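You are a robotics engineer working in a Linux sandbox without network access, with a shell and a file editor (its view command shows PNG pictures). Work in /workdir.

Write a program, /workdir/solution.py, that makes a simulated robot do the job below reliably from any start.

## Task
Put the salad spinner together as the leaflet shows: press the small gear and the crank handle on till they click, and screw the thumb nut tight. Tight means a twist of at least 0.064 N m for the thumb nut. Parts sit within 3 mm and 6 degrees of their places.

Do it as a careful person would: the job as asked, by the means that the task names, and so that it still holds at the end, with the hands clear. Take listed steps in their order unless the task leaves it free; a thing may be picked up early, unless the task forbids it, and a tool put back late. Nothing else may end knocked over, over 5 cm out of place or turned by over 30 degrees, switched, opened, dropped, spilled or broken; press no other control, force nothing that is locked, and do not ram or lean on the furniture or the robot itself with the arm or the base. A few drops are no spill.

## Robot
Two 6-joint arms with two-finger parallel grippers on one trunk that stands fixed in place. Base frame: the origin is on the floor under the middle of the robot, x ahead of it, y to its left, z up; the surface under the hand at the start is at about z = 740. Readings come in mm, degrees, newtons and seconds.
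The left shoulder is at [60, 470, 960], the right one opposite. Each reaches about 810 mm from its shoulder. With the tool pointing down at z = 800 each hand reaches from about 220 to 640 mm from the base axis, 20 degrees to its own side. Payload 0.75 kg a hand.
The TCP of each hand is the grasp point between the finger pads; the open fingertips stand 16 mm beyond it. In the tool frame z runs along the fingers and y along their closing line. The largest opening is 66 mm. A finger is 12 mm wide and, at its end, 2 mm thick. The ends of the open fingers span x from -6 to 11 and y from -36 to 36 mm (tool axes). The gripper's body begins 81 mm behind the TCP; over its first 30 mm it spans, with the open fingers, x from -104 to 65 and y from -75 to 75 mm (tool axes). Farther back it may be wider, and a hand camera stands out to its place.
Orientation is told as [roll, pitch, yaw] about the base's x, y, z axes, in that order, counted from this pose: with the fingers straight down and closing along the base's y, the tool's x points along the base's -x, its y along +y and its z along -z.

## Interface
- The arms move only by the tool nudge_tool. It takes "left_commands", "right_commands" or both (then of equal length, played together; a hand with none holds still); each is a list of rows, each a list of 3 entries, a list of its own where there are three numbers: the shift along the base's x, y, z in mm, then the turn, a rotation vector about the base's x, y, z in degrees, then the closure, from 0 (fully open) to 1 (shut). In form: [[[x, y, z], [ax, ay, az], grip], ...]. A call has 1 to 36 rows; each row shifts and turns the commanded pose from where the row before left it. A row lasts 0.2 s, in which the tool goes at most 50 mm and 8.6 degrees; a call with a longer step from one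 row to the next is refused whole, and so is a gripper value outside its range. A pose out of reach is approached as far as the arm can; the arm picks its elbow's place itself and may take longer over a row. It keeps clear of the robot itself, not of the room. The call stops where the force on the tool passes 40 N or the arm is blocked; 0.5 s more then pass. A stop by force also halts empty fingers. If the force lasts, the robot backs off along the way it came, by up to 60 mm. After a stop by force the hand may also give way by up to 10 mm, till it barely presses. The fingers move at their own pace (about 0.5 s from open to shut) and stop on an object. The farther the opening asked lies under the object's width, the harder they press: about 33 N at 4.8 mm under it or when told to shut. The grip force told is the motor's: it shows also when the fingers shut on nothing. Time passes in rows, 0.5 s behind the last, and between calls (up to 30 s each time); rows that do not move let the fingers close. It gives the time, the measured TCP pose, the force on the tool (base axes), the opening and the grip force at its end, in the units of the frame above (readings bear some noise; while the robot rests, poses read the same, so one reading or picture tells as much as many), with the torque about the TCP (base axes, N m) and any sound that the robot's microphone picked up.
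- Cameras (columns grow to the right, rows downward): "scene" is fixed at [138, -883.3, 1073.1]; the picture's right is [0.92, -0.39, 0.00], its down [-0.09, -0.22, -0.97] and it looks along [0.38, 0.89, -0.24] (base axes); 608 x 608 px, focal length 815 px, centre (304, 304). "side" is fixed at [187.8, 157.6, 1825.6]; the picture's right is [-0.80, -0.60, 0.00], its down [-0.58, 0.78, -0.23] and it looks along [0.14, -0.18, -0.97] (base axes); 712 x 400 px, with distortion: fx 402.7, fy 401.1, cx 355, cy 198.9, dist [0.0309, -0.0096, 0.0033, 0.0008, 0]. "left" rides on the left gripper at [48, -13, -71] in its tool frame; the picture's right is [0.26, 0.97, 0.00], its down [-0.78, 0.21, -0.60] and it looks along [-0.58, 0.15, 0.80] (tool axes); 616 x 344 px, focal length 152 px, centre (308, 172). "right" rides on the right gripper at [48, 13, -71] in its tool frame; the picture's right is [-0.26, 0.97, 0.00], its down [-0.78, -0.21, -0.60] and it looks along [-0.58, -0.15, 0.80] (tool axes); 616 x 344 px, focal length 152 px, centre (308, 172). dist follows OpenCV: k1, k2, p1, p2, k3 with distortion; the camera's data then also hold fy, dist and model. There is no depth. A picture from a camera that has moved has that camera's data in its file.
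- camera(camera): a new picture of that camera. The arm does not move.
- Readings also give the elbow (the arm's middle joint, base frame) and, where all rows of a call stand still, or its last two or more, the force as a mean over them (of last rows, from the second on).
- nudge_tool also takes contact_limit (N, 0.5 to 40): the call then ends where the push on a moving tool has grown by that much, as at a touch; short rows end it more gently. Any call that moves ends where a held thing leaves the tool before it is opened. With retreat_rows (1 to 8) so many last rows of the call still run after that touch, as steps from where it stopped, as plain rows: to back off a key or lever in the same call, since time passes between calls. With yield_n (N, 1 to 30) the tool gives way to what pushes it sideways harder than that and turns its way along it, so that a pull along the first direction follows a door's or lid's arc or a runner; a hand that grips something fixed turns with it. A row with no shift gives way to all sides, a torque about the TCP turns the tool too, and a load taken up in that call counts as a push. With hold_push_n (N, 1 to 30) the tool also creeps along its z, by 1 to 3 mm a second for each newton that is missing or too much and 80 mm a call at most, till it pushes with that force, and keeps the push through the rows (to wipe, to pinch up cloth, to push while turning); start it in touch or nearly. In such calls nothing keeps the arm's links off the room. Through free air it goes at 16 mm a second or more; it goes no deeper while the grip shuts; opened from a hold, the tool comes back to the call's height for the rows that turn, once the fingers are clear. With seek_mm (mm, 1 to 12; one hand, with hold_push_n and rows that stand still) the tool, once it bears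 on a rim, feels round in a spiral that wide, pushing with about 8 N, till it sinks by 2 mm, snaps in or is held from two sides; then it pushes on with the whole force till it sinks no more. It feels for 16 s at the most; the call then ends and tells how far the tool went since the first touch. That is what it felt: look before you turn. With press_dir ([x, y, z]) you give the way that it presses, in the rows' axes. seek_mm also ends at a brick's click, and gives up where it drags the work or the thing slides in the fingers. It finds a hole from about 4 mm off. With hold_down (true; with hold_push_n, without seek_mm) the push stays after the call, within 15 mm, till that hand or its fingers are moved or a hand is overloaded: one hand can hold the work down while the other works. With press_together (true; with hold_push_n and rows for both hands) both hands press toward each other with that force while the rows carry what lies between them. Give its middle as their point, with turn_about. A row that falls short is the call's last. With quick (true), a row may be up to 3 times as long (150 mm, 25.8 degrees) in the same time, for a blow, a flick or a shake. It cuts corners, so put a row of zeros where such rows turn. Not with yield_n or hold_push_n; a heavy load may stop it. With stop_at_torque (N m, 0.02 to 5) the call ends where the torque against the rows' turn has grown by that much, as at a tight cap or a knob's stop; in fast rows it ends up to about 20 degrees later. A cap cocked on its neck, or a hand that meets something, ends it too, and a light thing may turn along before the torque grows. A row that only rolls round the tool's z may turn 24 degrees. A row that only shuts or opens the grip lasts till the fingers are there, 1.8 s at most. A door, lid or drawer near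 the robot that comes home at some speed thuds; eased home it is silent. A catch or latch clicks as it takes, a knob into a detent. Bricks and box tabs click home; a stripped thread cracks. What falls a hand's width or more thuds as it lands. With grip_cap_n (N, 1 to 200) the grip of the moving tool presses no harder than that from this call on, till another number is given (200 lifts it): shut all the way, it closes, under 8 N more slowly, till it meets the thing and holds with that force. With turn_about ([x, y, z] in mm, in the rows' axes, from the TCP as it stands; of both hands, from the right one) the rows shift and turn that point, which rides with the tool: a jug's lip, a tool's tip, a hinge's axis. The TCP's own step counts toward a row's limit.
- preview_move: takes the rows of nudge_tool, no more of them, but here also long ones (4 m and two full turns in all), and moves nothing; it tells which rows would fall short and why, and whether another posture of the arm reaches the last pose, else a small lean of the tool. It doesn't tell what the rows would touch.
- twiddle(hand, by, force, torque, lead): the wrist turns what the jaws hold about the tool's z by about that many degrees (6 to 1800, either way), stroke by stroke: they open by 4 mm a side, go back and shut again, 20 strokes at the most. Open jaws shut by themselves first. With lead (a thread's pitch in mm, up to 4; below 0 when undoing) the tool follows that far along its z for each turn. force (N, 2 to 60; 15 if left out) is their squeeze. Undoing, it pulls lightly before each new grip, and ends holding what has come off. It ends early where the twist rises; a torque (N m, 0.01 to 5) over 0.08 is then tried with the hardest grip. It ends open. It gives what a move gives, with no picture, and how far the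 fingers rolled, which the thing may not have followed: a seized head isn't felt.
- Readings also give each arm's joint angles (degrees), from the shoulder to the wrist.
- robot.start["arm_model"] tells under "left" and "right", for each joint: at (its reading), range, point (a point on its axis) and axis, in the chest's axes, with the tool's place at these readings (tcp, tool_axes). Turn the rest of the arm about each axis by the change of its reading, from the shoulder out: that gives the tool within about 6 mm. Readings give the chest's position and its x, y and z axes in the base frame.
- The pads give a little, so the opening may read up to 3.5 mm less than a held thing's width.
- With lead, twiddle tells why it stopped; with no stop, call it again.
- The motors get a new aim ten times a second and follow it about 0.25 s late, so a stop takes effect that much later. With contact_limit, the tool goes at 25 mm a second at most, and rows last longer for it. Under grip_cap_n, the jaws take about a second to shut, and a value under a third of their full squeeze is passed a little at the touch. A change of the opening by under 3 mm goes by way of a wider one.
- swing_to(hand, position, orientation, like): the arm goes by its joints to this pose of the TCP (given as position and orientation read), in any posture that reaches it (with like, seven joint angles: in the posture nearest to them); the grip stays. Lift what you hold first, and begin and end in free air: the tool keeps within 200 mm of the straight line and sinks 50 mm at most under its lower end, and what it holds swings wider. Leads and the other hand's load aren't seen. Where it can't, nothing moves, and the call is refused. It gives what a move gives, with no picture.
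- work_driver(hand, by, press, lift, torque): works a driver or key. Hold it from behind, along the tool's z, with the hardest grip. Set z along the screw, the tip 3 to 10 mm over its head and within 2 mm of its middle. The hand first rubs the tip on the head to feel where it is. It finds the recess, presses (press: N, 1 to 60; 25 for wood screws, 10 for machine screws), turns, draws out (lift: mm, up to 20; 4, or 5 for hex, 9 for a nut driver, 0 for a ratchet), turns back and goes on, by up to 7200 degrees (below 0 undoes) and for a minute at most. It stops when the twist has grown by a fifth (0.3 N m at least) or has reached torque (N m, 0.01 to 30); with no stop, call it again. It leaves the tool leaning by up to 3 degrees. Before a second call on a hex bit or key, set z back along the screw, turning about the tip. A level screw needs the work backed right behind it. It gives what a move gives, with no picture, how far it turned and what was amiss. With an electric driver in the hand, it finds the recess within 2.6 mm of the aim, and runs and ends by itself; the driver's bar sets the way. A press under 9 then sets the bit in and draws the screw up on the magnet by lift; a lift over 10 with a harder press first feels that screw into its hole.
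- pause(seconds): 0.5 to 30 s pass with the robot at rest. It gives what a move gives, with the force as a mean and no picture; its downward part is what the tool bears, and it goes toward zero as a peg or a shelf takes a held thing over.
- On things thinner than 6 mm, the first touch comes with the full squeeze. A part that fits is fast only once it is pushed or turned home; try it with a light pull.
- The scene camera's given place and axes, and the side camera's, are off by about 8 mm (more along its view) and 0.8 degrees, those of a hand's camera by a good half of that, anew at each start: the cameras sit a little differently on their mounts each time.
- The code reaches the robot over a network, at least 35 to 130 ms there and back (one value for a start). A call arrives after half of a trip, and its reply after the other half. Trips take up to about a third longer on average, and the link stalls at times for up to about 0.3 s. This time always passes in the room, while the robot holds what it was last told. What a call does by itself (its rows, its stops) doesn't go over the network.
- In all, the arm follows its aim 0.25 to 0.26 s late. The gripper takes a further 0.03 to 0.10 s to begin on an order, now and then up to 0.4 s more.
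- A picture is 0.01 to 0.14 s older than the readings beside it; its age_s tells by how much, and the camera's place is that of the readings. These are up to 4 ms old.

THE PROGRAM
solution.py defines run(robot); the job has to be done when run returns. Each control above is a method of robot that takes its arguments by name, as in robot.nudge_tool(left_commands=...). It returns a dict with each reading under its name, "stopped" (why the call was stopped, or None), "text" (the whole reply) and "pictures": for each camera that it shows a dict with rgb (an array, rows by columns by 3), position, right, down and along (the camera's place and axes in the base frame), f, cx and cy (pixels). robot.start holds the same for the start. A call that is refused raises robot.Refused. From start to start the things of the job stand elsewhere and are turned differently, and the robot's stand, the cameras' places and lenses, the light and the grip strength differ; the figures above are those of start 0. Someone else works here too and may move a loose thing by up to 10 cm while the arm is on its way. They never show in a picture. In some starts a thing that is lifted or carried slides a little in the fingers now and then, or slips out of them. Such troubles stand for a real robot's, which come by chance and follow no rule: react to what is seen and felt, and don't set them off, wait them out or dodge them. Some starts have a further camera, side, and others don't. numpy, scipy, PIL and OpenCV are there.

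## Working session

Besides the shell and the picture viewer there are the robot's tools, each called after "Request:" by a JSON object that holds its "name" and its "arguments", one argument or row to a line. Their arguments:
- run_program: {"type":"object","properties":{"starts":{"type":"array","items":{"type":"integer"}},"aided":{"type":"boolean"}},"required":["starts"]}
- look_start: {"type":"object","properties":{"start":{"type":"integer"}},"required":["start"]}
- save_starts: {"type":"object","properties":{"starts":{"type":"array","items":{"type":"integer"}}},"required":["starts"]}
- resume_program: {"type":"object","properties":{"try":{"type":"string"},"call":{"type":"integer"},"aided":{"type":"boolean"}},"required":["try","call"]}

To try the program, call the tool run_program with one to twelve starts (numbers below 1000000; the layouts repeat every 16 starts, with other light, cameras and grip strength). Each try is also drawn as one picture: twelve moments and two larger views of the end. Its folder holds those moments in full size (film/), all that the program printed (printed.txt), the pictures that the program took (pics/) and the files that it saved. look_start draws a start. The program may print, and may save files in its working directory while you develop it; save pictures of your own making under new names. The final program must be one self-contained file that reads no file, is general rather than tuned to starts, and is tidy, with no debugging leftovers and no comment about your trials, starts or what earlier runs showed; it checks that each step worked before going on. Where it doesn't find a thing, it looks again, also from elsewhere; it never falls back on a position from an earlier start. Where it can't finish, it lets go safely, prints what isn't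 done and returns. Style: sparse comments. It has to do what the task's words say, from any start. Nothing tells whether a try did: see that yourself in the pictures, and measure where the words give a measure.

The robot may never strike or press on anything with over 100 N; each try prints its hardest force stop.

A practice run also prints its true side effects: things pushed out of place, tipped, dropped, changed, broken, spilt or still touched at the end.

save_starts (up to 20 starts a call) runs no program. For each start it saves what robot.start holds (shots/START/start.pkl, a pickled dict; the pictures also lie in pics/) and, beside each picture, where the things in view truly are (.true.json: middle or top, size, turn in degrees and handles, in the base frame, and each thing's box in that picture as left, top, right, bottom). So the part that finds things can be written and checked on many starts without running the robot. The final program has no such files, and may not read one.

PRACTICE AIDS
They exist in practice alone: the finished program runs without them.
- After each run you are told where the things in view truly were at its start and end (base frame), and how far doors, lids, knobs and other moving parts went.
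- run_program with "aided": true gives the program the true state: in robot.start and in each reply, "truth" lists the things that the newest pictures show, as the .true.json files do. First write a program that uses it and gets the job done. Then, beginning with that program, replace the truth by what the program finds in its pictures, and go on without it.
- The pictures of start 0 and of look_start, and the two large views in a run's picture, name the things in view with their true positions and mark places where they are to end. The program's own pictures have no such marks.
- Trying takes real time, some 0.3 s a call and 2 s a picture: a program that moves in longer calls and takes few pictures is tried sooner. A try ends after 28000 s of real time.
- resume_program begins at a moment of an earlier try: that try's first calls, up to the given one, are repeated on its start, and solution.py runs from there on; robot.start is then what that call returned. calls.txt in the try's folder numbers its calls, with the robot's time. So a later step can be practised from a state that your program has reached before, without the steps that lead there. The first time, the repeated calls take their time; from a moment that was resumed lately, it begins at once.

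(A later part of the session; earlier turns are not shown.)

View /workdir/v/a.png

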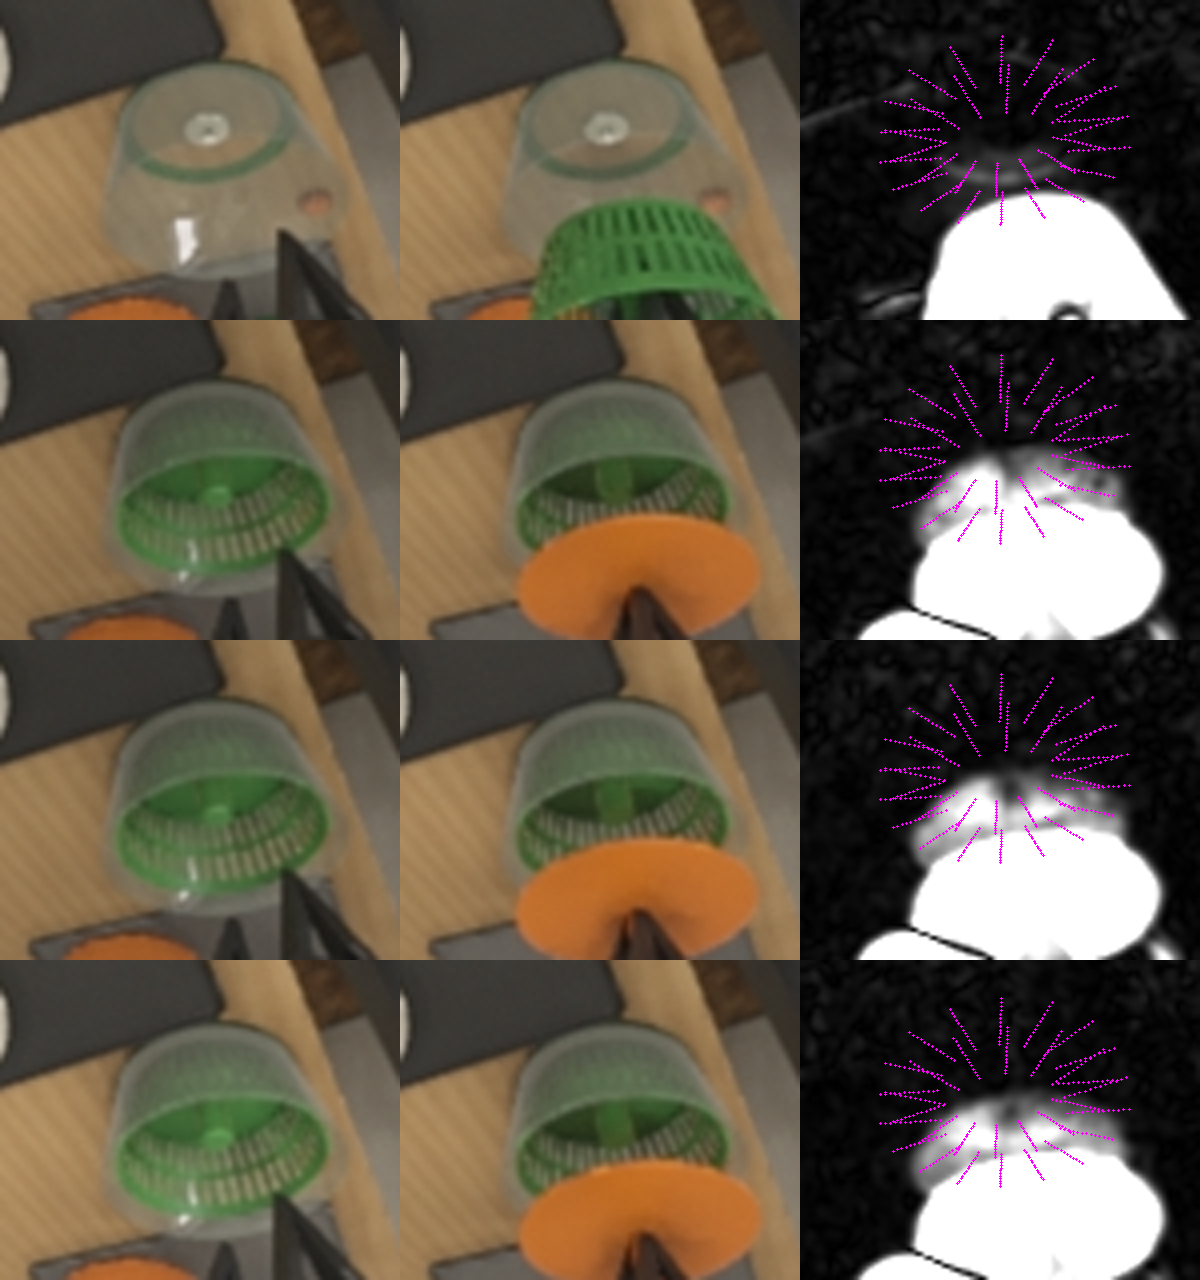

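```bash
cd /workdir && wc -l src/* && cat src/50_job.py
```

```text
  113 src/10_geometry.py
  168 src/20_vision.py
  112 src/30_shapes.py
  104 src/35_find.py
  269 src/40_arm.py
  602 src/50_job.py
 1368 total


# ---------------------------------------------------------------- the table

class Table:
    """A map of where the bare top shows and where the trays stand."""

    CORNER, SIZE, STEP = np.array([160.0, -640.0]), (150, 320), 4.0

    def __init__(self, views, parts):
        self.cells = np.dstack([*(np.indices(self.SIZE) * self.STEP + self.CORNER[:, None, None]), np.zeros(self.SIZE)])
        wood = np.max([v.from_above(v.colour("wood") * v.clear(), TABLE, self.CORNER, self.SIZE, self.STEP) for v in views], 0)
        covered = (wood < 0.5) & (self.distance(parts["bowl"].p) > 78)
        self.tray = cv2.morphologyEx(covered.astype(np.uint8), cv2.MORPH_OPEN, np.ones((21, 21), np.uint8))
        self.margin = sum(cv2.distanceTransform(m, cv2.DIST_L2, 5) for m in (self.tray, 1 - self.tray)) * self.STEP
        self.front = min(pose.p[0] - FACES[name][0] for name, pose in parts.items())

    def distance(self, p):
        return np.linalg.norm(self.cells - flat(p), axis=2)

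    def cell(self, p):
        return np.unravel_index(np.argmin(self.distance(p)), self.SIZE)

    def height(self, p):
        return TABLE + 4.0 * self.tray[self.cell(p)]

    def rims(self, p):
        """The trays' rims near p, as upright cylinders: x, y, radius, top."""
        cells = self.cells[(self.tray > 0) & (self.margin <= self.STEP) & (self.distance(p) < 70)]
        return np.c_[cells[:, :2], np.tile([4.0, TABLE + 12], (len(cells), 1))]

    def best(self, cost, what):
        if not np.isfinite(cost.min()):
            raise Failed(f"there is no free place for the {what}")
        p = self.cells[np.unravel_index(np.argmin(cost), self.SIZE)]
        return flat(p, self.height(p))


# ---------------------------------------------------------------- the job

HEIGHTS = {"bowl": 86, "basket": 64, "disc": 44, "lid": 54, "gear": 14, "wheel": 37, "nut": 14, "handle": 30}
WIDTHS = {"basket": 24, "disc": 10.5, "lid": 28, "gear": 31, "wheel": 20.5, "nut": 25.7, "handle": 22}
# how high over a part's underside the fingertips stay
TIPS = {"basket": 14, "disc": 11, "lid": 10.5, "gear": 2, "wheel": 10, "nut": 3.5, "handle": 12}
SMALL = ("gear", "wheel", "nut", "handle")
# what a part goes on, how far off its axis, the heights at which it enters and sits, what it may lack, the push
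Seat = namedtuple("Seat", "parent x entry home slack force")
SEATS = {
    "basket": Seat("bowl", 0, 25, 9, 5.0, 4), "disc": Seat("basket", 0, 64, 58, 3.0, 4),
    "lid": Seat("disc", 0, 44, 13, 3.5, 4), "gear": Seat("lid", 0, 31, 21, 2.5, 16),
    "wheel": Seat("lid", STUD, 54, 21, 3.0, 4), "nut": Seat("wheel", 0, 33, 30, 1.5, 4),
    "handle": Seat("wheel", PIN, 37, 22, 2.5, 16),
}
CLICKS = ("gear", "handle")


def tool_frame(yaw, lean):
    return spin(yaw) @ rot([0, -lean, 0]) @ DOWN


def tool_yaw(R):
    return heading(R[:, 1]) - 90


def clearance(points, cylinders):
    """How near the points come to each of these upright cylinders: x, y, radius, top."""
    sideways = np.linalg.norm(points[:, None, :2] - cylinders[:, :2], axis=2) - cylinders[:, 2]
    return np.maximum(sideways, points[:, None, 2] - cylinders[:, 3]).min(0)


def elbow_room(offset):
    """By how much the gripper clears the spinner and its crank when it picks something at that offset from it."""
    crank = 60 * unit([-0.55, -0.83, 0])
    return np.minimum(np.linalg.norm(offset[..., :2], axis=-1) - 145, np.linalg.norm((offset - crank)[..., :2], axis=-1) - 135)


def gripper_points(width):
    body = np.mgrid[-104:66:13, -75:76:15, -81:-80].reshape(3, -1).T
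    camera = np.mgrid[35:66:15, -30:31:15, -62:-61].reshape(3, -1).T
    fingers = [(a + (b - a) * t) for s in finger_solids(width) for a, b in zip(s[:4], s[4:]) for t in (0, 0.2, 0.5)]
    return np.vstack([body, camera, fingers])


class Job:
    def __init__(self, robot):
        self.link = Link(robot)
        self.arms = {side: Arm(self.link, side) for side in SIDE}
        self.calibration = Calibration(self.arms.values())
        self.parts, self.mounted, self.views, self.clicked = {}, ["bowl"], [], set()
        self.table, self.spot = None, np.array([390.0, 0.0, TABLE])

    @property
    def ceiling(self):
        """The height at which a part or the fingertips pass over everything."""
        return max([TABLE + HEIGHTS["bowl"]] + [pose.p[2] + HEIGHTS[name] for name, pose in self.parts.items()]) + 30

    # ------------------------------------------------------------ looking round

    def park(self, arm):
        rest = np.array([300.0, self.spot[1] + 350.0 * SIDE[arm.side], 1000.0])
        if norm(arm.pose[0] - rest) > 40:
            arm.closure = 0.0
            arm.travel(rest, tool_frame(heading(self.spot - rest), 0), self.ceiling + 40, 45.0)

    def other(self, side):
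        return self.arms["left" if side == "right" else "right"]

    def take(self, side):
        """That arm, with the other one out of its way."""
        self.park(self.other(side))
        return self.arms[side]

    def nearest(self, p):
        return self.take(min(SIDE, key=lambda side: norm(shoulder(side) - p)))

    def lean_for(self, arm, p, reach=REACH):
        """How far the tool has to lean away from the shoulder to get to p."""
        yaw = heading(p - arm.shoulder)
        return next((a for a in range(41) if arm.stretch(p, tool_frame(yaw, a)) < reach), 41)

    def look_from(self, arm, p, height=0.0):
        p = flat(p, max(height, self.ceiling + 10))
        R = tool_frame(heading(p - arm.shoulder), min(self.lean_for(arm, p), 30))
        arm.closure = 0.0
        arm.travel(arm.drawn_in(p, R), R, p[2], 45.0)
        return arm.look()

    def set_up_cameras(self):
        self.views = []
        for side, arm in self.arms.items():
            views = [arm.look()]
            arm.bias += views[0].read[0] - arm.read("position")
            for x in (500, 320):
                arm.travel(np.array([x, 240.0 * SIDE[side], 1000.0]), DOWN, 960.0, 45.0)
                views.append(arm.look())
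            arm.lens = calibrate_lens(side, views)
            for view in views:
                view.place().maps.clear()
            arm.gain = white_balance(views[-1])
            for view in views:
                view.maps.clear()
            self.views += views

    def survey(self):
        self.set_up_cameras()
        self.calibration.sightings = []
        for view in self.views:
            for name in ("lid", "disc"):
                pose = detect(view, name)
                if pose and pose.score > 0.7:
                    self.calibration.add(view, name, pose, TABLE + 4, name)
        self.calibration.update()
        self.find_in_survey()
        for side, name in (("left", "disc"), ("right", "lid")):
            arm, group = self.take(side), name
            for back in (70, -30):
                p = (self.parts.get(name) or self.search(name)).p
                view = self.look_from(arm, p - back * unit(flat(p - arm.shoulder)))
                pose = detect(view, name, near=p, within=130)
                if pose:
                    group += " moved" * (norm(flat(pose.p - p)) > 18)
                    self.calibration.add(view, name, pose, TABLE + 4, group)
                    self.parts[name] = pose
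            self.calibration.update()
        self.find_in_survey()
        for name in FACES:
            if name not in self.parts:
                self.search(name)
        self.table = Table(self.views, self.parts)

    def taken_up(self, name):
        """Where a loose part can't be, since a large one stands there."""
        return [(pose.p, 85) for other, pose in self.parts.items() if name in SMALL and other not in SMALL]

    def find_in_survey(self):
        for name in FACES:
            found = [(pose.score / (1 + (norm(flat(pose.p - view.eye)) / 400) ** 2), pose) for view in self.views
                     for pose in [detect(view.place(), name, avoid=self.taken_up(name))] if pose]
            if found:
                self.parts[name] = max(found, key=lambda c: c[0])[1]

    def level_of(self, name):
        """The height of a mounted part's underside."""
        return TABLE if name == "bowl" else self.level_of(SEATS[name].parent) + SEATS[name].home

    def search(self, name):
        """Looks for the part all over the table, beginning where it was last."""
        places = [np.array([x, y, 0.0]) for y in (-420, -220, 0, 220, 420) for x in (340, 500)]
        last = self.parts[name].p if name in self.parts else places[2]
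        levels = [self.level_of(name)] if name in self.mounted else [TABLE + 2]
        for place in [last] + sorted(places, key=lambda p: norm(flat(p - last))):
            view = self.look_from(self.nearest(place), place, 920.0)
            for level in levels:
                pose = detect(view, name, level, place, 260, () if name in self.mounted else self.taken_up(name))
                if pose:
                    self.parts[name] = pose
                    return pose
        raise Failed(f"the {name} is nowhere to be seen")

    def inspect(self, arm, name):
        """A close look with the open hand at a part of the spinner; what is mounted is taken to have moved along."""
        for _ in range(3):
            old = self.parts[name].p
            view = self.look_from(self.take(arm.side), old - 15 * unit(flat(old - arm.shoulder)))
            pose = detect(view, name, self.level_of(name), old, 130) or self.search(name)
            for other in self.mounted:
                self.parts[other].p = self.parts[other].p + flat(pose.p - old) * (self.parts[other] is not pose)
            self.parts[name] = pose
            if norm(flat(pose.p - old)) < 25:
                return view
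        raise Failed(f"the {name} can't be seen from close by")

    # ------------------------------------------------------------ picking up and setting down

    def obstacles(self, name):
        found = [(*pose.p[:2], 92 if other == "bowl" else FACES[other][0] + 3,
                  pose.p[2] + {"lid": 10, "disc": 11, "wheel": 22}.get(other, HEIGHTS[other]))
                 for other, pose in self.parts.items() if other != name]
        pegs = [(*self.parts[other].at(x)[:2], 6, self.parts[other].p[2] + HEIGHTS[other])
                for other, x in (("disc", 0), ("lid", STUD), ("wheel", PIN)) if other != name]
        return np.array(found + pegs)

    def plan_grasp(self, arm, name, lean):
        """The cost and the tool's pose of the best grasp that leans by at least that much."""
        pose = self.parts[name]
        middle, span = (heading(-pose.R[:, 0]), 20) if name in ("lid", "wheel") else (heading(pose.p - arm.shoulder), 150)
        points, best = gripper_points(WIDTHS[name] + 18), (np.inf, None, None)
        obstacles, rims = self.obstacles(name), self.table.rims(pose.p)
        for turn in range(-span, span + 1, 10):
            for tilt in np.arange(lean, 41, 2.0):
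                R = tool_frame(middle + turn, tilt)
                low = min((R @ [x, 0, 15.65])[2] for x in (-1, 8.65))
                p = flat(pose.p - R @ [2.5, 0, 10], pose.p[2] + TIPS[name] - low)
                if arm.stretch(p + 40 * UP, R) < REACH:
                    world = p + points @ R.T
                    cost = (tilt + abs(turn) / span * 3 + 2 * np.maximum(12 - clearance(world, obstacles), 0).sum()
                            + 1.5 * np.max(6 - clearance(world, rims), initial=0)
                            + 5 * max(abs(arm.inverse(p, R)[5]) - 160, 0))
                    best = min(best, (cost, p, R), key=lambda c: c[0])
                    break
        return best

    def pick(self, arm, name, lean):
        for _ in range(6):
            _, p, R = self.plan_grasp(arm, name, lean)
            if p is None:
                raise Failed(f"the {name} is out of the {arm.side} arm's reach")
            old = self.parts[name].p
            arm.closure = 0.0
            arm.travel(arm.drawn_in(flat(p, max(p[2] + 42, old[2] + HEIGHTS[name] + 28)), R), R,
                       self.ceiling + 10 if norm(flat(arm.pose[0] - p)) > 25 else 0.0, 40.0)
            pose = detect(arm.look(), name, old[2], old, 120)
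            if pose is None:
                self.search(name)
                self.take(arm.side)
                continue
            self.parts[name] = pose
            if name in SMALL and pose.p[2] < TABLE + 15:
                pose.p[2] = (pose.p[2] + self.table.height(pose.p)) / 2
            _, q, Q = self.plan_grasp(arm, name, lean)
            if q is None or norm(q - p) > 20 or norm(rotvec(Q @ R.T)) > 25:
                continue
            arm.closure = 1 - (WIDTHS[name] + 18) / OPEN
            arm.move(q + 24 * UP, Q)
            if arm.lower(q, Q) or arm.pose[0][2] < q[2] + 3:
                arm.grip(0)
                if abs(arm.width - WIDTHS[name]) < 4:
                    p, R = arm.pose
                    arm.holds, arm.held = name, Pose(R.T @ (pose.p - p) * [1, 0, 1], R.T @ pose.R)
                    return arm.rise(25, 8.0)
                arm.grip(WIDTHS[name] + 18)
            arm.rise(45)
        raise Failed(f"the {name} could not be gripped")

    def carry(self, arm, p, Q):
        """Takes the held part over everything to that pose."""
        tool, R = arm.tool_pose(p, Q)
        arm.travel(arm.drawn_in(tool, R), R, tool[2] + max(self.ceiling - p[2], 0), 25.0)

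    def level_turn(self, arm, p):
        """The held part's turn with which it lies level at p and the tool looks away from the shoulder."""
        return spin(heading(arm.part_pose().R[:, 0]) + heading(p - arm.shoulder) - tool_yaw(arm.pose[1]))

    def measure_held(self, arm, view):
        name = arm.holds
        if arm.width < 0.5 * WIDTHS[name]:
            raise Failed(f"the {name} has slipped out of the fingers")
        guess = Pose(view.p + view.R @ arm.held.p, view.R @ arm.held.R)
        start = slide(HELD[name], view, guess, range(-16, 17, 2) if name == "wheel" else (0,))
        pose = fit(HELD[name], [view], start, (3, 2, 1.5), (3, 1, 3), (1.0, 1.5 if name in SMALL else 3.0),
                   3.0 if name in ("gear", "wheel") else 0.01, spin(tool_yaw(view.R)))
        pose = pose if pose.support > (0.1 if name == "basket" else 0.3) else guess
        arm.held = Pose(view.R.T @ (pose.p - view.p), view.R.T @ pose.R)
        view.hide([pose.p + solid @ pose.R.T for solid in SHAPES[name].solids])
        return pose

    def release(self, arm):
        name, pose = arm.holds, arm.part_pose()
        arm.grip(WIDTHS[name] + 14)
        self.parts[name], arm.holds = pose, None
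        arm.rise(max(30, pose.p[2] + HEIGHTS[name] + 28 - arm.pose[0][2]))

    def set_down(self, arm, p, Q):
        self.carry(arm, p + 35 * UP, Q)
        self.measure_held(arm, arm.look())
        arm.lower(*arm.tool_pose(p + 2 * UP, Q))
        arm.push(*arm.tool_pose(p - 4 * UP, Q), 0.0, 3.0)
        self.release(arm)

    def free_place(self, arm, name):
        """An even place in easy reach of that arm, clear of the other parts and of the spinner."""
        table, radius = self.table, FACES[name][0] + 25 * (name == "wheel")
        room = np.min([table.distance(pose.p) - FACES[other][0] for other, pose in self.parts.items() if other != name], 0)
        reach = table.distance(arm.shoulder)
        cost = (table.distance(self.parts[name].p) / 20 + np.maximum(radius + 70 - room, 0)
                + np.maximum(radius + 35 - table.margin, 0) + np.maximum(reach - 500, 0) / 4)
        usable = ((room > radius + 25) & (table.margin > radius + 12) & (reach > 260) & (reach < 580)
                  & (np.minimum(*(elbow_room(table.cells - p) for p in (self.spot, self.parts["bowl"].p))) > radius + 5)
                  & (table.cells[..., 0] > table.front + radius + 10) & (np.abs(table.cells[..., 1]) < 470))
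        return table.best(np.where(usable, cost, np.inf), name)

    def choose_arm(self, name, target=None):
        """The arm that can take the part, and bring it to the target, with the least lean."""
        options = []
        for side, arm in self.arms.items():
            lean = 0 if target is None else self.lean_for(arm, target + 35 * UP, REACH - 15)
            cost, _, R = self.plan_grasp(arm, name, lean)
            if R is not None:
                options.append((cost + 12 * (side == "left"), side, lean, tilt_of(R @ DOWN)))
        if not options:
            raise Failed(f"the {name} is out of reach")
        _, side, lean, needed = min(options)
        return self.take(side), lean, needed

    def set_aside(self, name):
        arm = self.choose_arm(name)[0]
        self.pick(arm, name, 0)
        place = self.free_place(arm, name)
        self.set_down(arm, place, self.level_turn(arm, place))

    # ------------------------------------------------------------ making room

    def choose_spot(self):
        """Where on the bare table both arms can work on the spinner."""
        table, bowl = self.table, self.parts["bowl"].p
        cost = sum((np.maximum(table.distance(shoulder(side)) - 560, 0) / scale) ** 2
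                   for side, scale in (("left", 40), ("right", 50)))
        cost += sum(0.5 * (elbow_room(self.parts[name].p - table.cells) < 5) for name in SMALL)
        cost += (np.maximum(100 - table.margin, 0) / 18) ** 2 + table.distance(bowl) / 800 + 0.3
        usable = (table.tray == 0) & (table.margin > 82) & (table.cells[..., 0] > max(table.front + 68, 350))
        for name in ("basket", "disc", "lid"):
            usable &= table.distance(self.parts[name].p) > FACES[name][0] + 105
        cost[table.cell(bowl)] -= 0.3
        usable[table.cell(bowl)] = True
        return table.best(np.where(usable, cost, np.inf), "bowl")

    def move_bowl(self, arm):
        bowl = self.parts["bowl"].p
        out = unit(flat(arm.shoulder - bowl))
        R = rot(np.cross(UP, out) * 11) @ spin(heading(out * SIDE[arm.side]) - 90) @ DOWN
        p = flat(bowl + out * 85.5 - R[:, 0] * 2.5, TABLE + 80)
        arm.closure = 0.45
        arm.travel(p - 45 * R[:, 2], R, 0.0)
        pose = detect(arm.look(), "bowl", TABLE, bowl, 130)
        if pose and norm(flat(pose.p - bowl)) > 12:
            return
        arm.move(p - 15 * R[:, 2], R, 10.0)
        if arm.lower(p, R):
            arm.grip(0)
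            if 1.2 < arm.width < 7:
                p, R = arm.pose
                there = p + flat(self.spot - bowl)
                lift = 24 + max((HEIGHTS[name] for name in SMALL for t in np.linspace(0, 1, 9)
                                 if norm(flat(bowl + t * (self.spot - bowl) - self.parts[name].p)) < 105), default=0)
                arm.rise(lift, 8.0)
                arm.travel(there + lift * UP, R, 0.0, 12.0)
                arm.lower(there - 3 * UP, R)
                self.parts["bowl"].p = self.spot.copy()
            arm.grip(30)
        arm.move(arm.pose[0] - 50 * R[:, 2], R, 15.0)

    def make_room(self):
        """Sets the bowl where both arms reach it, with no small part close by."""
        self.inspect(self.nearest(self.parts["bowl"].p), "bowl")
        self.spot = self.choose_spot()
        for name in SMALL:
            if elbow_room(self.parts[name].p - self.spot) < 0:
                self.set_aside(name)
        for _ in range(4):
            if norm(flat(self.parts["bowl"].p - self.spot)) < 16:
                return
            arm = self.nearest(self.parts["bowl"].p)
            self.inspect(arm, "bowl")
            self.move_bowl(arm)
            self.inspect(arm, "bowl")
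        raise Failed("the bowl could not be set in reach")

    # ------------------------------------------------------------ putting parts on

    def entry(self, name):
        seat = SEATS[name]
        return self.parts[seat.parent].at(seat.x, seat.entry)

    def find_stud(self, view):
        """Turns the lid's pose so that it agrees with the stud's tip."""
        lid = self.parts["lid"]
        tip = fit(STUD_TIP, [view], Pose(self.entry("wheel")), (4, 2, 1.5), (2, 2, 0.01), 0.01)
        if tip.support > 0.5:
            lid.R = lid.R @ spin(heading(lid.R.T @ (tip.p - lid.p)))

    def meshing_turn(self, stud):
        """The wheel's turn that puts its teeth between the gear's, with the crank pointing outward."""
        gear = self.parts["gear"]
        outward = heading(stud - gear.p)
        return outward + wrap(6 - 0.4 * wrap(heading(gear.R[:, 0]) - outward, 30), 12)

    def check_bowl(self, before):
        """Compares the bowl's foot with an earlier picture of the idle hand: a large part hides it from the busy one."""
        now = before.arm.look()
        foot = now.pixels(self.parts["bowl"].p + np.vstack([turned((r, 0), (r, 30)) for r in range(50, 100, 4)]))
        a, b = (np.diff(np.log([view.sample(gaussian_filter(layer, 1) + 15, foot) for layer in np.moveaxis(view.rgb, 2, 0)]), axis=0)
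                for view in (before, now))
        changed = np.mean(np.linalg.norm(a - b - np.median(a - b, 1)[:, None], axis=0) > 0.09)
        if changed > 0.13:
            raise Failed("the spinner has been moved")
        return changed

    def measure(self, arm):
        """Looks at the held part and at what it goes on; gives how high it stands over its seat."""
        view, name = arm.look(), arm.holds
        seat = SEATS[name]
        part, parent = self.measure_held(arm, view), self.parts[seat.parent]
        if name in SMALL:
            pose = fit(SHAPES[seat.parent], [view], parent, (6, 3, 2, 1.5), (4, 4, 2), 1.0, 3.0 * (seat.parent == "wheel") + 0.01)
            if pose.support > 0.35:
                self.parts[seat.parent] = parent = pose
            elif part.p[2] > self.entry(name)[2] + 4:
                raise Failed(f"the {seat.parent} is not where it was")
        return part.p[2] - parent.at(seat.x, seat.home)[2]

    def insert(self, arm, name, Q):
        """Brings the held part down on its seat; where it catches, tries again a little to the side."""
        seat = SEATS[name]
        depth = seat.entry - seat.home
        out = unit(flat(self.entry(name) - arm.shoulder))
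        across, stride = np.cross(UP, out), 1.3 if name in SMALL else 3.0
        for a, b in ((0, 0), (0, 0), (1, 0), (-1, 0), (0, 1), (0, -1), (1.5, 1.5), (-1.5, -1.5), (1.5, -1.5), (-1.5, 1.5)):
            target = lambda: self.entry(name) + stride * (a * out + b * across)
            arm.lower(*arm.tool_pose(target() + 8 * UP, Q))
            if self.measure(arm) > depth:
                arm.aim(arm.held.p, target(), 0.55 if name == "nut" else 0.8)
            arm.dip(max(arm.part_pose().p[2] - target()[2], 0) + 3)
            home = target() - (depth + 5) * UP
            arm.push(*arm.tool_pose(home, Q), 0.0)
            if name in CLICKS and "snap" in self.link.heard:
                return self.clicked.add(name)
            gap = self.measure(arm)
            if gap < depth - 2 or gap < seat.slack:
                arm.push(*arm.tool_pose(flat(arm.part_pose().p, home[2]), Q), seat.force)
                if name in CLICKS and "snap" in self.link.heard:
                    return self.clicked.add(name)
                gap = self.measure(arm) if gap > seat.slack else gap
            if gap < seat.slack:
                return
            if name == "wheel" and gap < 13:
                Q = spin(wrap(heading(Q[:, 0]) + 4 - heading(self.entry(name) - self.parts["gear"].p), 12)
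                         + heading(self.entry(name) - self.parts["gear"].p))
            arm.rise(max(depth - gap, 0) + (9 if name == "nut" else 16), 5.0)
        raise Failed(f"the {name} does not go on")

    def seated(self, arm, name):
        """Looks whether the part sits in its place."""
        seat = SEATS[name]
        home = self.parts[seat.parent].at(seat.x, seat.home)
        view = self.look_from(arm, home - 15 * unit(flat(home - arm.shoulder)))
        pose = detect(view, name, home[2], home, 45)
        if pose is None:
            return False
        self.parts[name] = pose
        return norm(flat(pose.p - home)) < 7 and pose.p[2] - home[2] < seat.slack + 1.5 and tilt_of(pose.R) < 4

    def put_on(self, name):
        seat = SEATS[name]
        arm, lean, needed = self.choose_arm(name, self.entry(name))
        if name in SMALL and needed > max(lean + 8, 20):
            self.set_aside(name)
            arm, lean, _ = self.choose_arm(name, self.entry(name))
        view = self.inspect(arm, seat.parent)
        if name == "basket" and norm(flat(self.parts["bowl"].p - self.spot)) > 30:
            self.make_room()
            view = self.inspect(self.take(arm.side), "bowl")
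        if name == "wheel":
            self.parts["gear"] = detect(view, "gear", self.level_of("gear"), self.parts["lid"].p, 20) or self.parts["gear"]
            self.find_stud(view)
        before = None if name in SMALL else self.other(arm.side).look()
        target = self.entry(name)
        self.pick(arm, name, self.lean_for(arm, target + 35 * UP, REACH - 15))
        Q = spin(self.meshing_turn(target)) if name == "wheel" else self.level_turn(arm, target)
        self.carry(arm, target + 25 * UP if name in SMALL else flat(target, self.ceiling), Q)
        self.measure(arm)
        if before:
            self.check_bowl(before)
        self.insert(arm, name, Q)
        self.release(arm)
        if not self.seated(arm, name) and name not in self.clicked:
            raise Failed(f"the {name} is not in its place")
        self.mounted.append(name)

    # ------------------------------------------------------------ the thumb nut

    def turn_till_tight(self, arm, free):
        """Small turns at the end of the thread; free is what the torque reads while the nut turns easily."""
        firm = 0
        for _ in range(8):
            if arm.twist > 163:
                break
            arm.roll(3.0)
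            firm += arm.read("torque")[2] - free > 0.11
            if firm == 2:
                return True
        return False

    def screw_nut(self):
        arm = self.nearest(self.parts["nut"].p)
        arm.reset_command()
        view = self.inspect(arm, "wheel")
        wheel = self.parts["wheel"]
        nut = detect(view, "nut", wheel.p[2] + 27, wheel.p, 25)
        if nut is None:
            raise Failed("the nut is not on the stud")
        p, R = flat(nut.p, wheel.p[2] + 44.5), tool_frame(heading(nut.p - arm.shoulder) + 150, 0)
        arm.closure = 1 - 38 / OPEN
        arm.travel(p + 35 * UP, R, 0.0)
        if not arm.lower(p + UP, R):
            raise Failed("the fingers don't get round the nut")
        free, tight = [0.0], False
        for _ in range(14):
            arm.grip(0, grip_cap_n=15)
            if abs(arm.width - WIDTHS["nut"]) > 2.5:
                break
            if arm.roll(150 - arm.twist, 20.0, stop_at_torque=0.08):
                tight = self.turn_till_tight(arm, np.median(free))
                if tight:
                    break
            else:
                free.append(arm.read("torque")[2])
            arm.grip(37)
            miss = p - arm.pose[0]
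            arm.play_rows([(0.6 * miss * (np.abs(miss) > [1.5, 1.5, 2.0]), np.zeros(3))])
            arm.roll(-150 - arm.twist)
        arm.grip(38, grip_cap_n=200)
        arm.rise(35)
        view = self.inspect(arm, "wheel")
        wheel = self.parts["wheel"]
        nut = detect(view, "nut", wheel.p[2] + 24, wheel.p, 25)
        if not tight or nut is None or nut.p[2] - wheel.p[2] > 26.5:
            raise Failed("the nut is not tight")
        self.parts["nut"] = nut

    # ------------------------------------------------------------ the whole job

    def let_go(self):
        """Sets down what a hand still holds, and draws the hands up."""
        for arm in self.arms.values():
            name = arm.holds
            if name and arm.width > 0.5 * WIDTHS[name]:
                self.set_down(arm, self.parts[name].p, spin(heading(self.parts[name].R[:, 0])))
            elif arm.pose[0][2] < self.ceiling - 10:
                arm.grip(min(arm.width + 14, OPEN), grip_cap_n=200)
                arm.rise(self.ceiling + 10 - arm.pose[0][2])
            arm.holds = None

    def attempt(self, step, tries=4):
        for _ in range(tries):
            try:
                self.let_go()
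                step()
                return True
            except Failed as trouble:
                print(f"Trouble: {trouble}.")
        return False

    def steps(self):
        put = lambda name: lambda: self.put_on(name)
        return [("find the parts", self.survey), ("set the bowl in reach", self.make_room),
                ("put the basket in", put("basket")), ("put the drive disc on", put("disc")),
                ("put the lid on", put("lid")), ("press the small gear on", put("gear")),
                ("put the crank wheel on", put("wheel")), ("put the thumb nut on", put("nut")),
                ("screw the thumb nut tight", self.screw_nut), ("press the crank handle on", put("handle"))]

    def clear_hands(self):
        for arm in self.arms.values():
            self.park(arm)


def run(robot):
    job = Job(robot)
    steps = job.steps()
    while steps and job.attempt(steps[0][1]):
        steps.pop(0)
    job.attempt(job.clear_hands)
    print("Not done: " + "; ".join(words for words, _ in steps) if steps else "The salad spinner is put together.")
```

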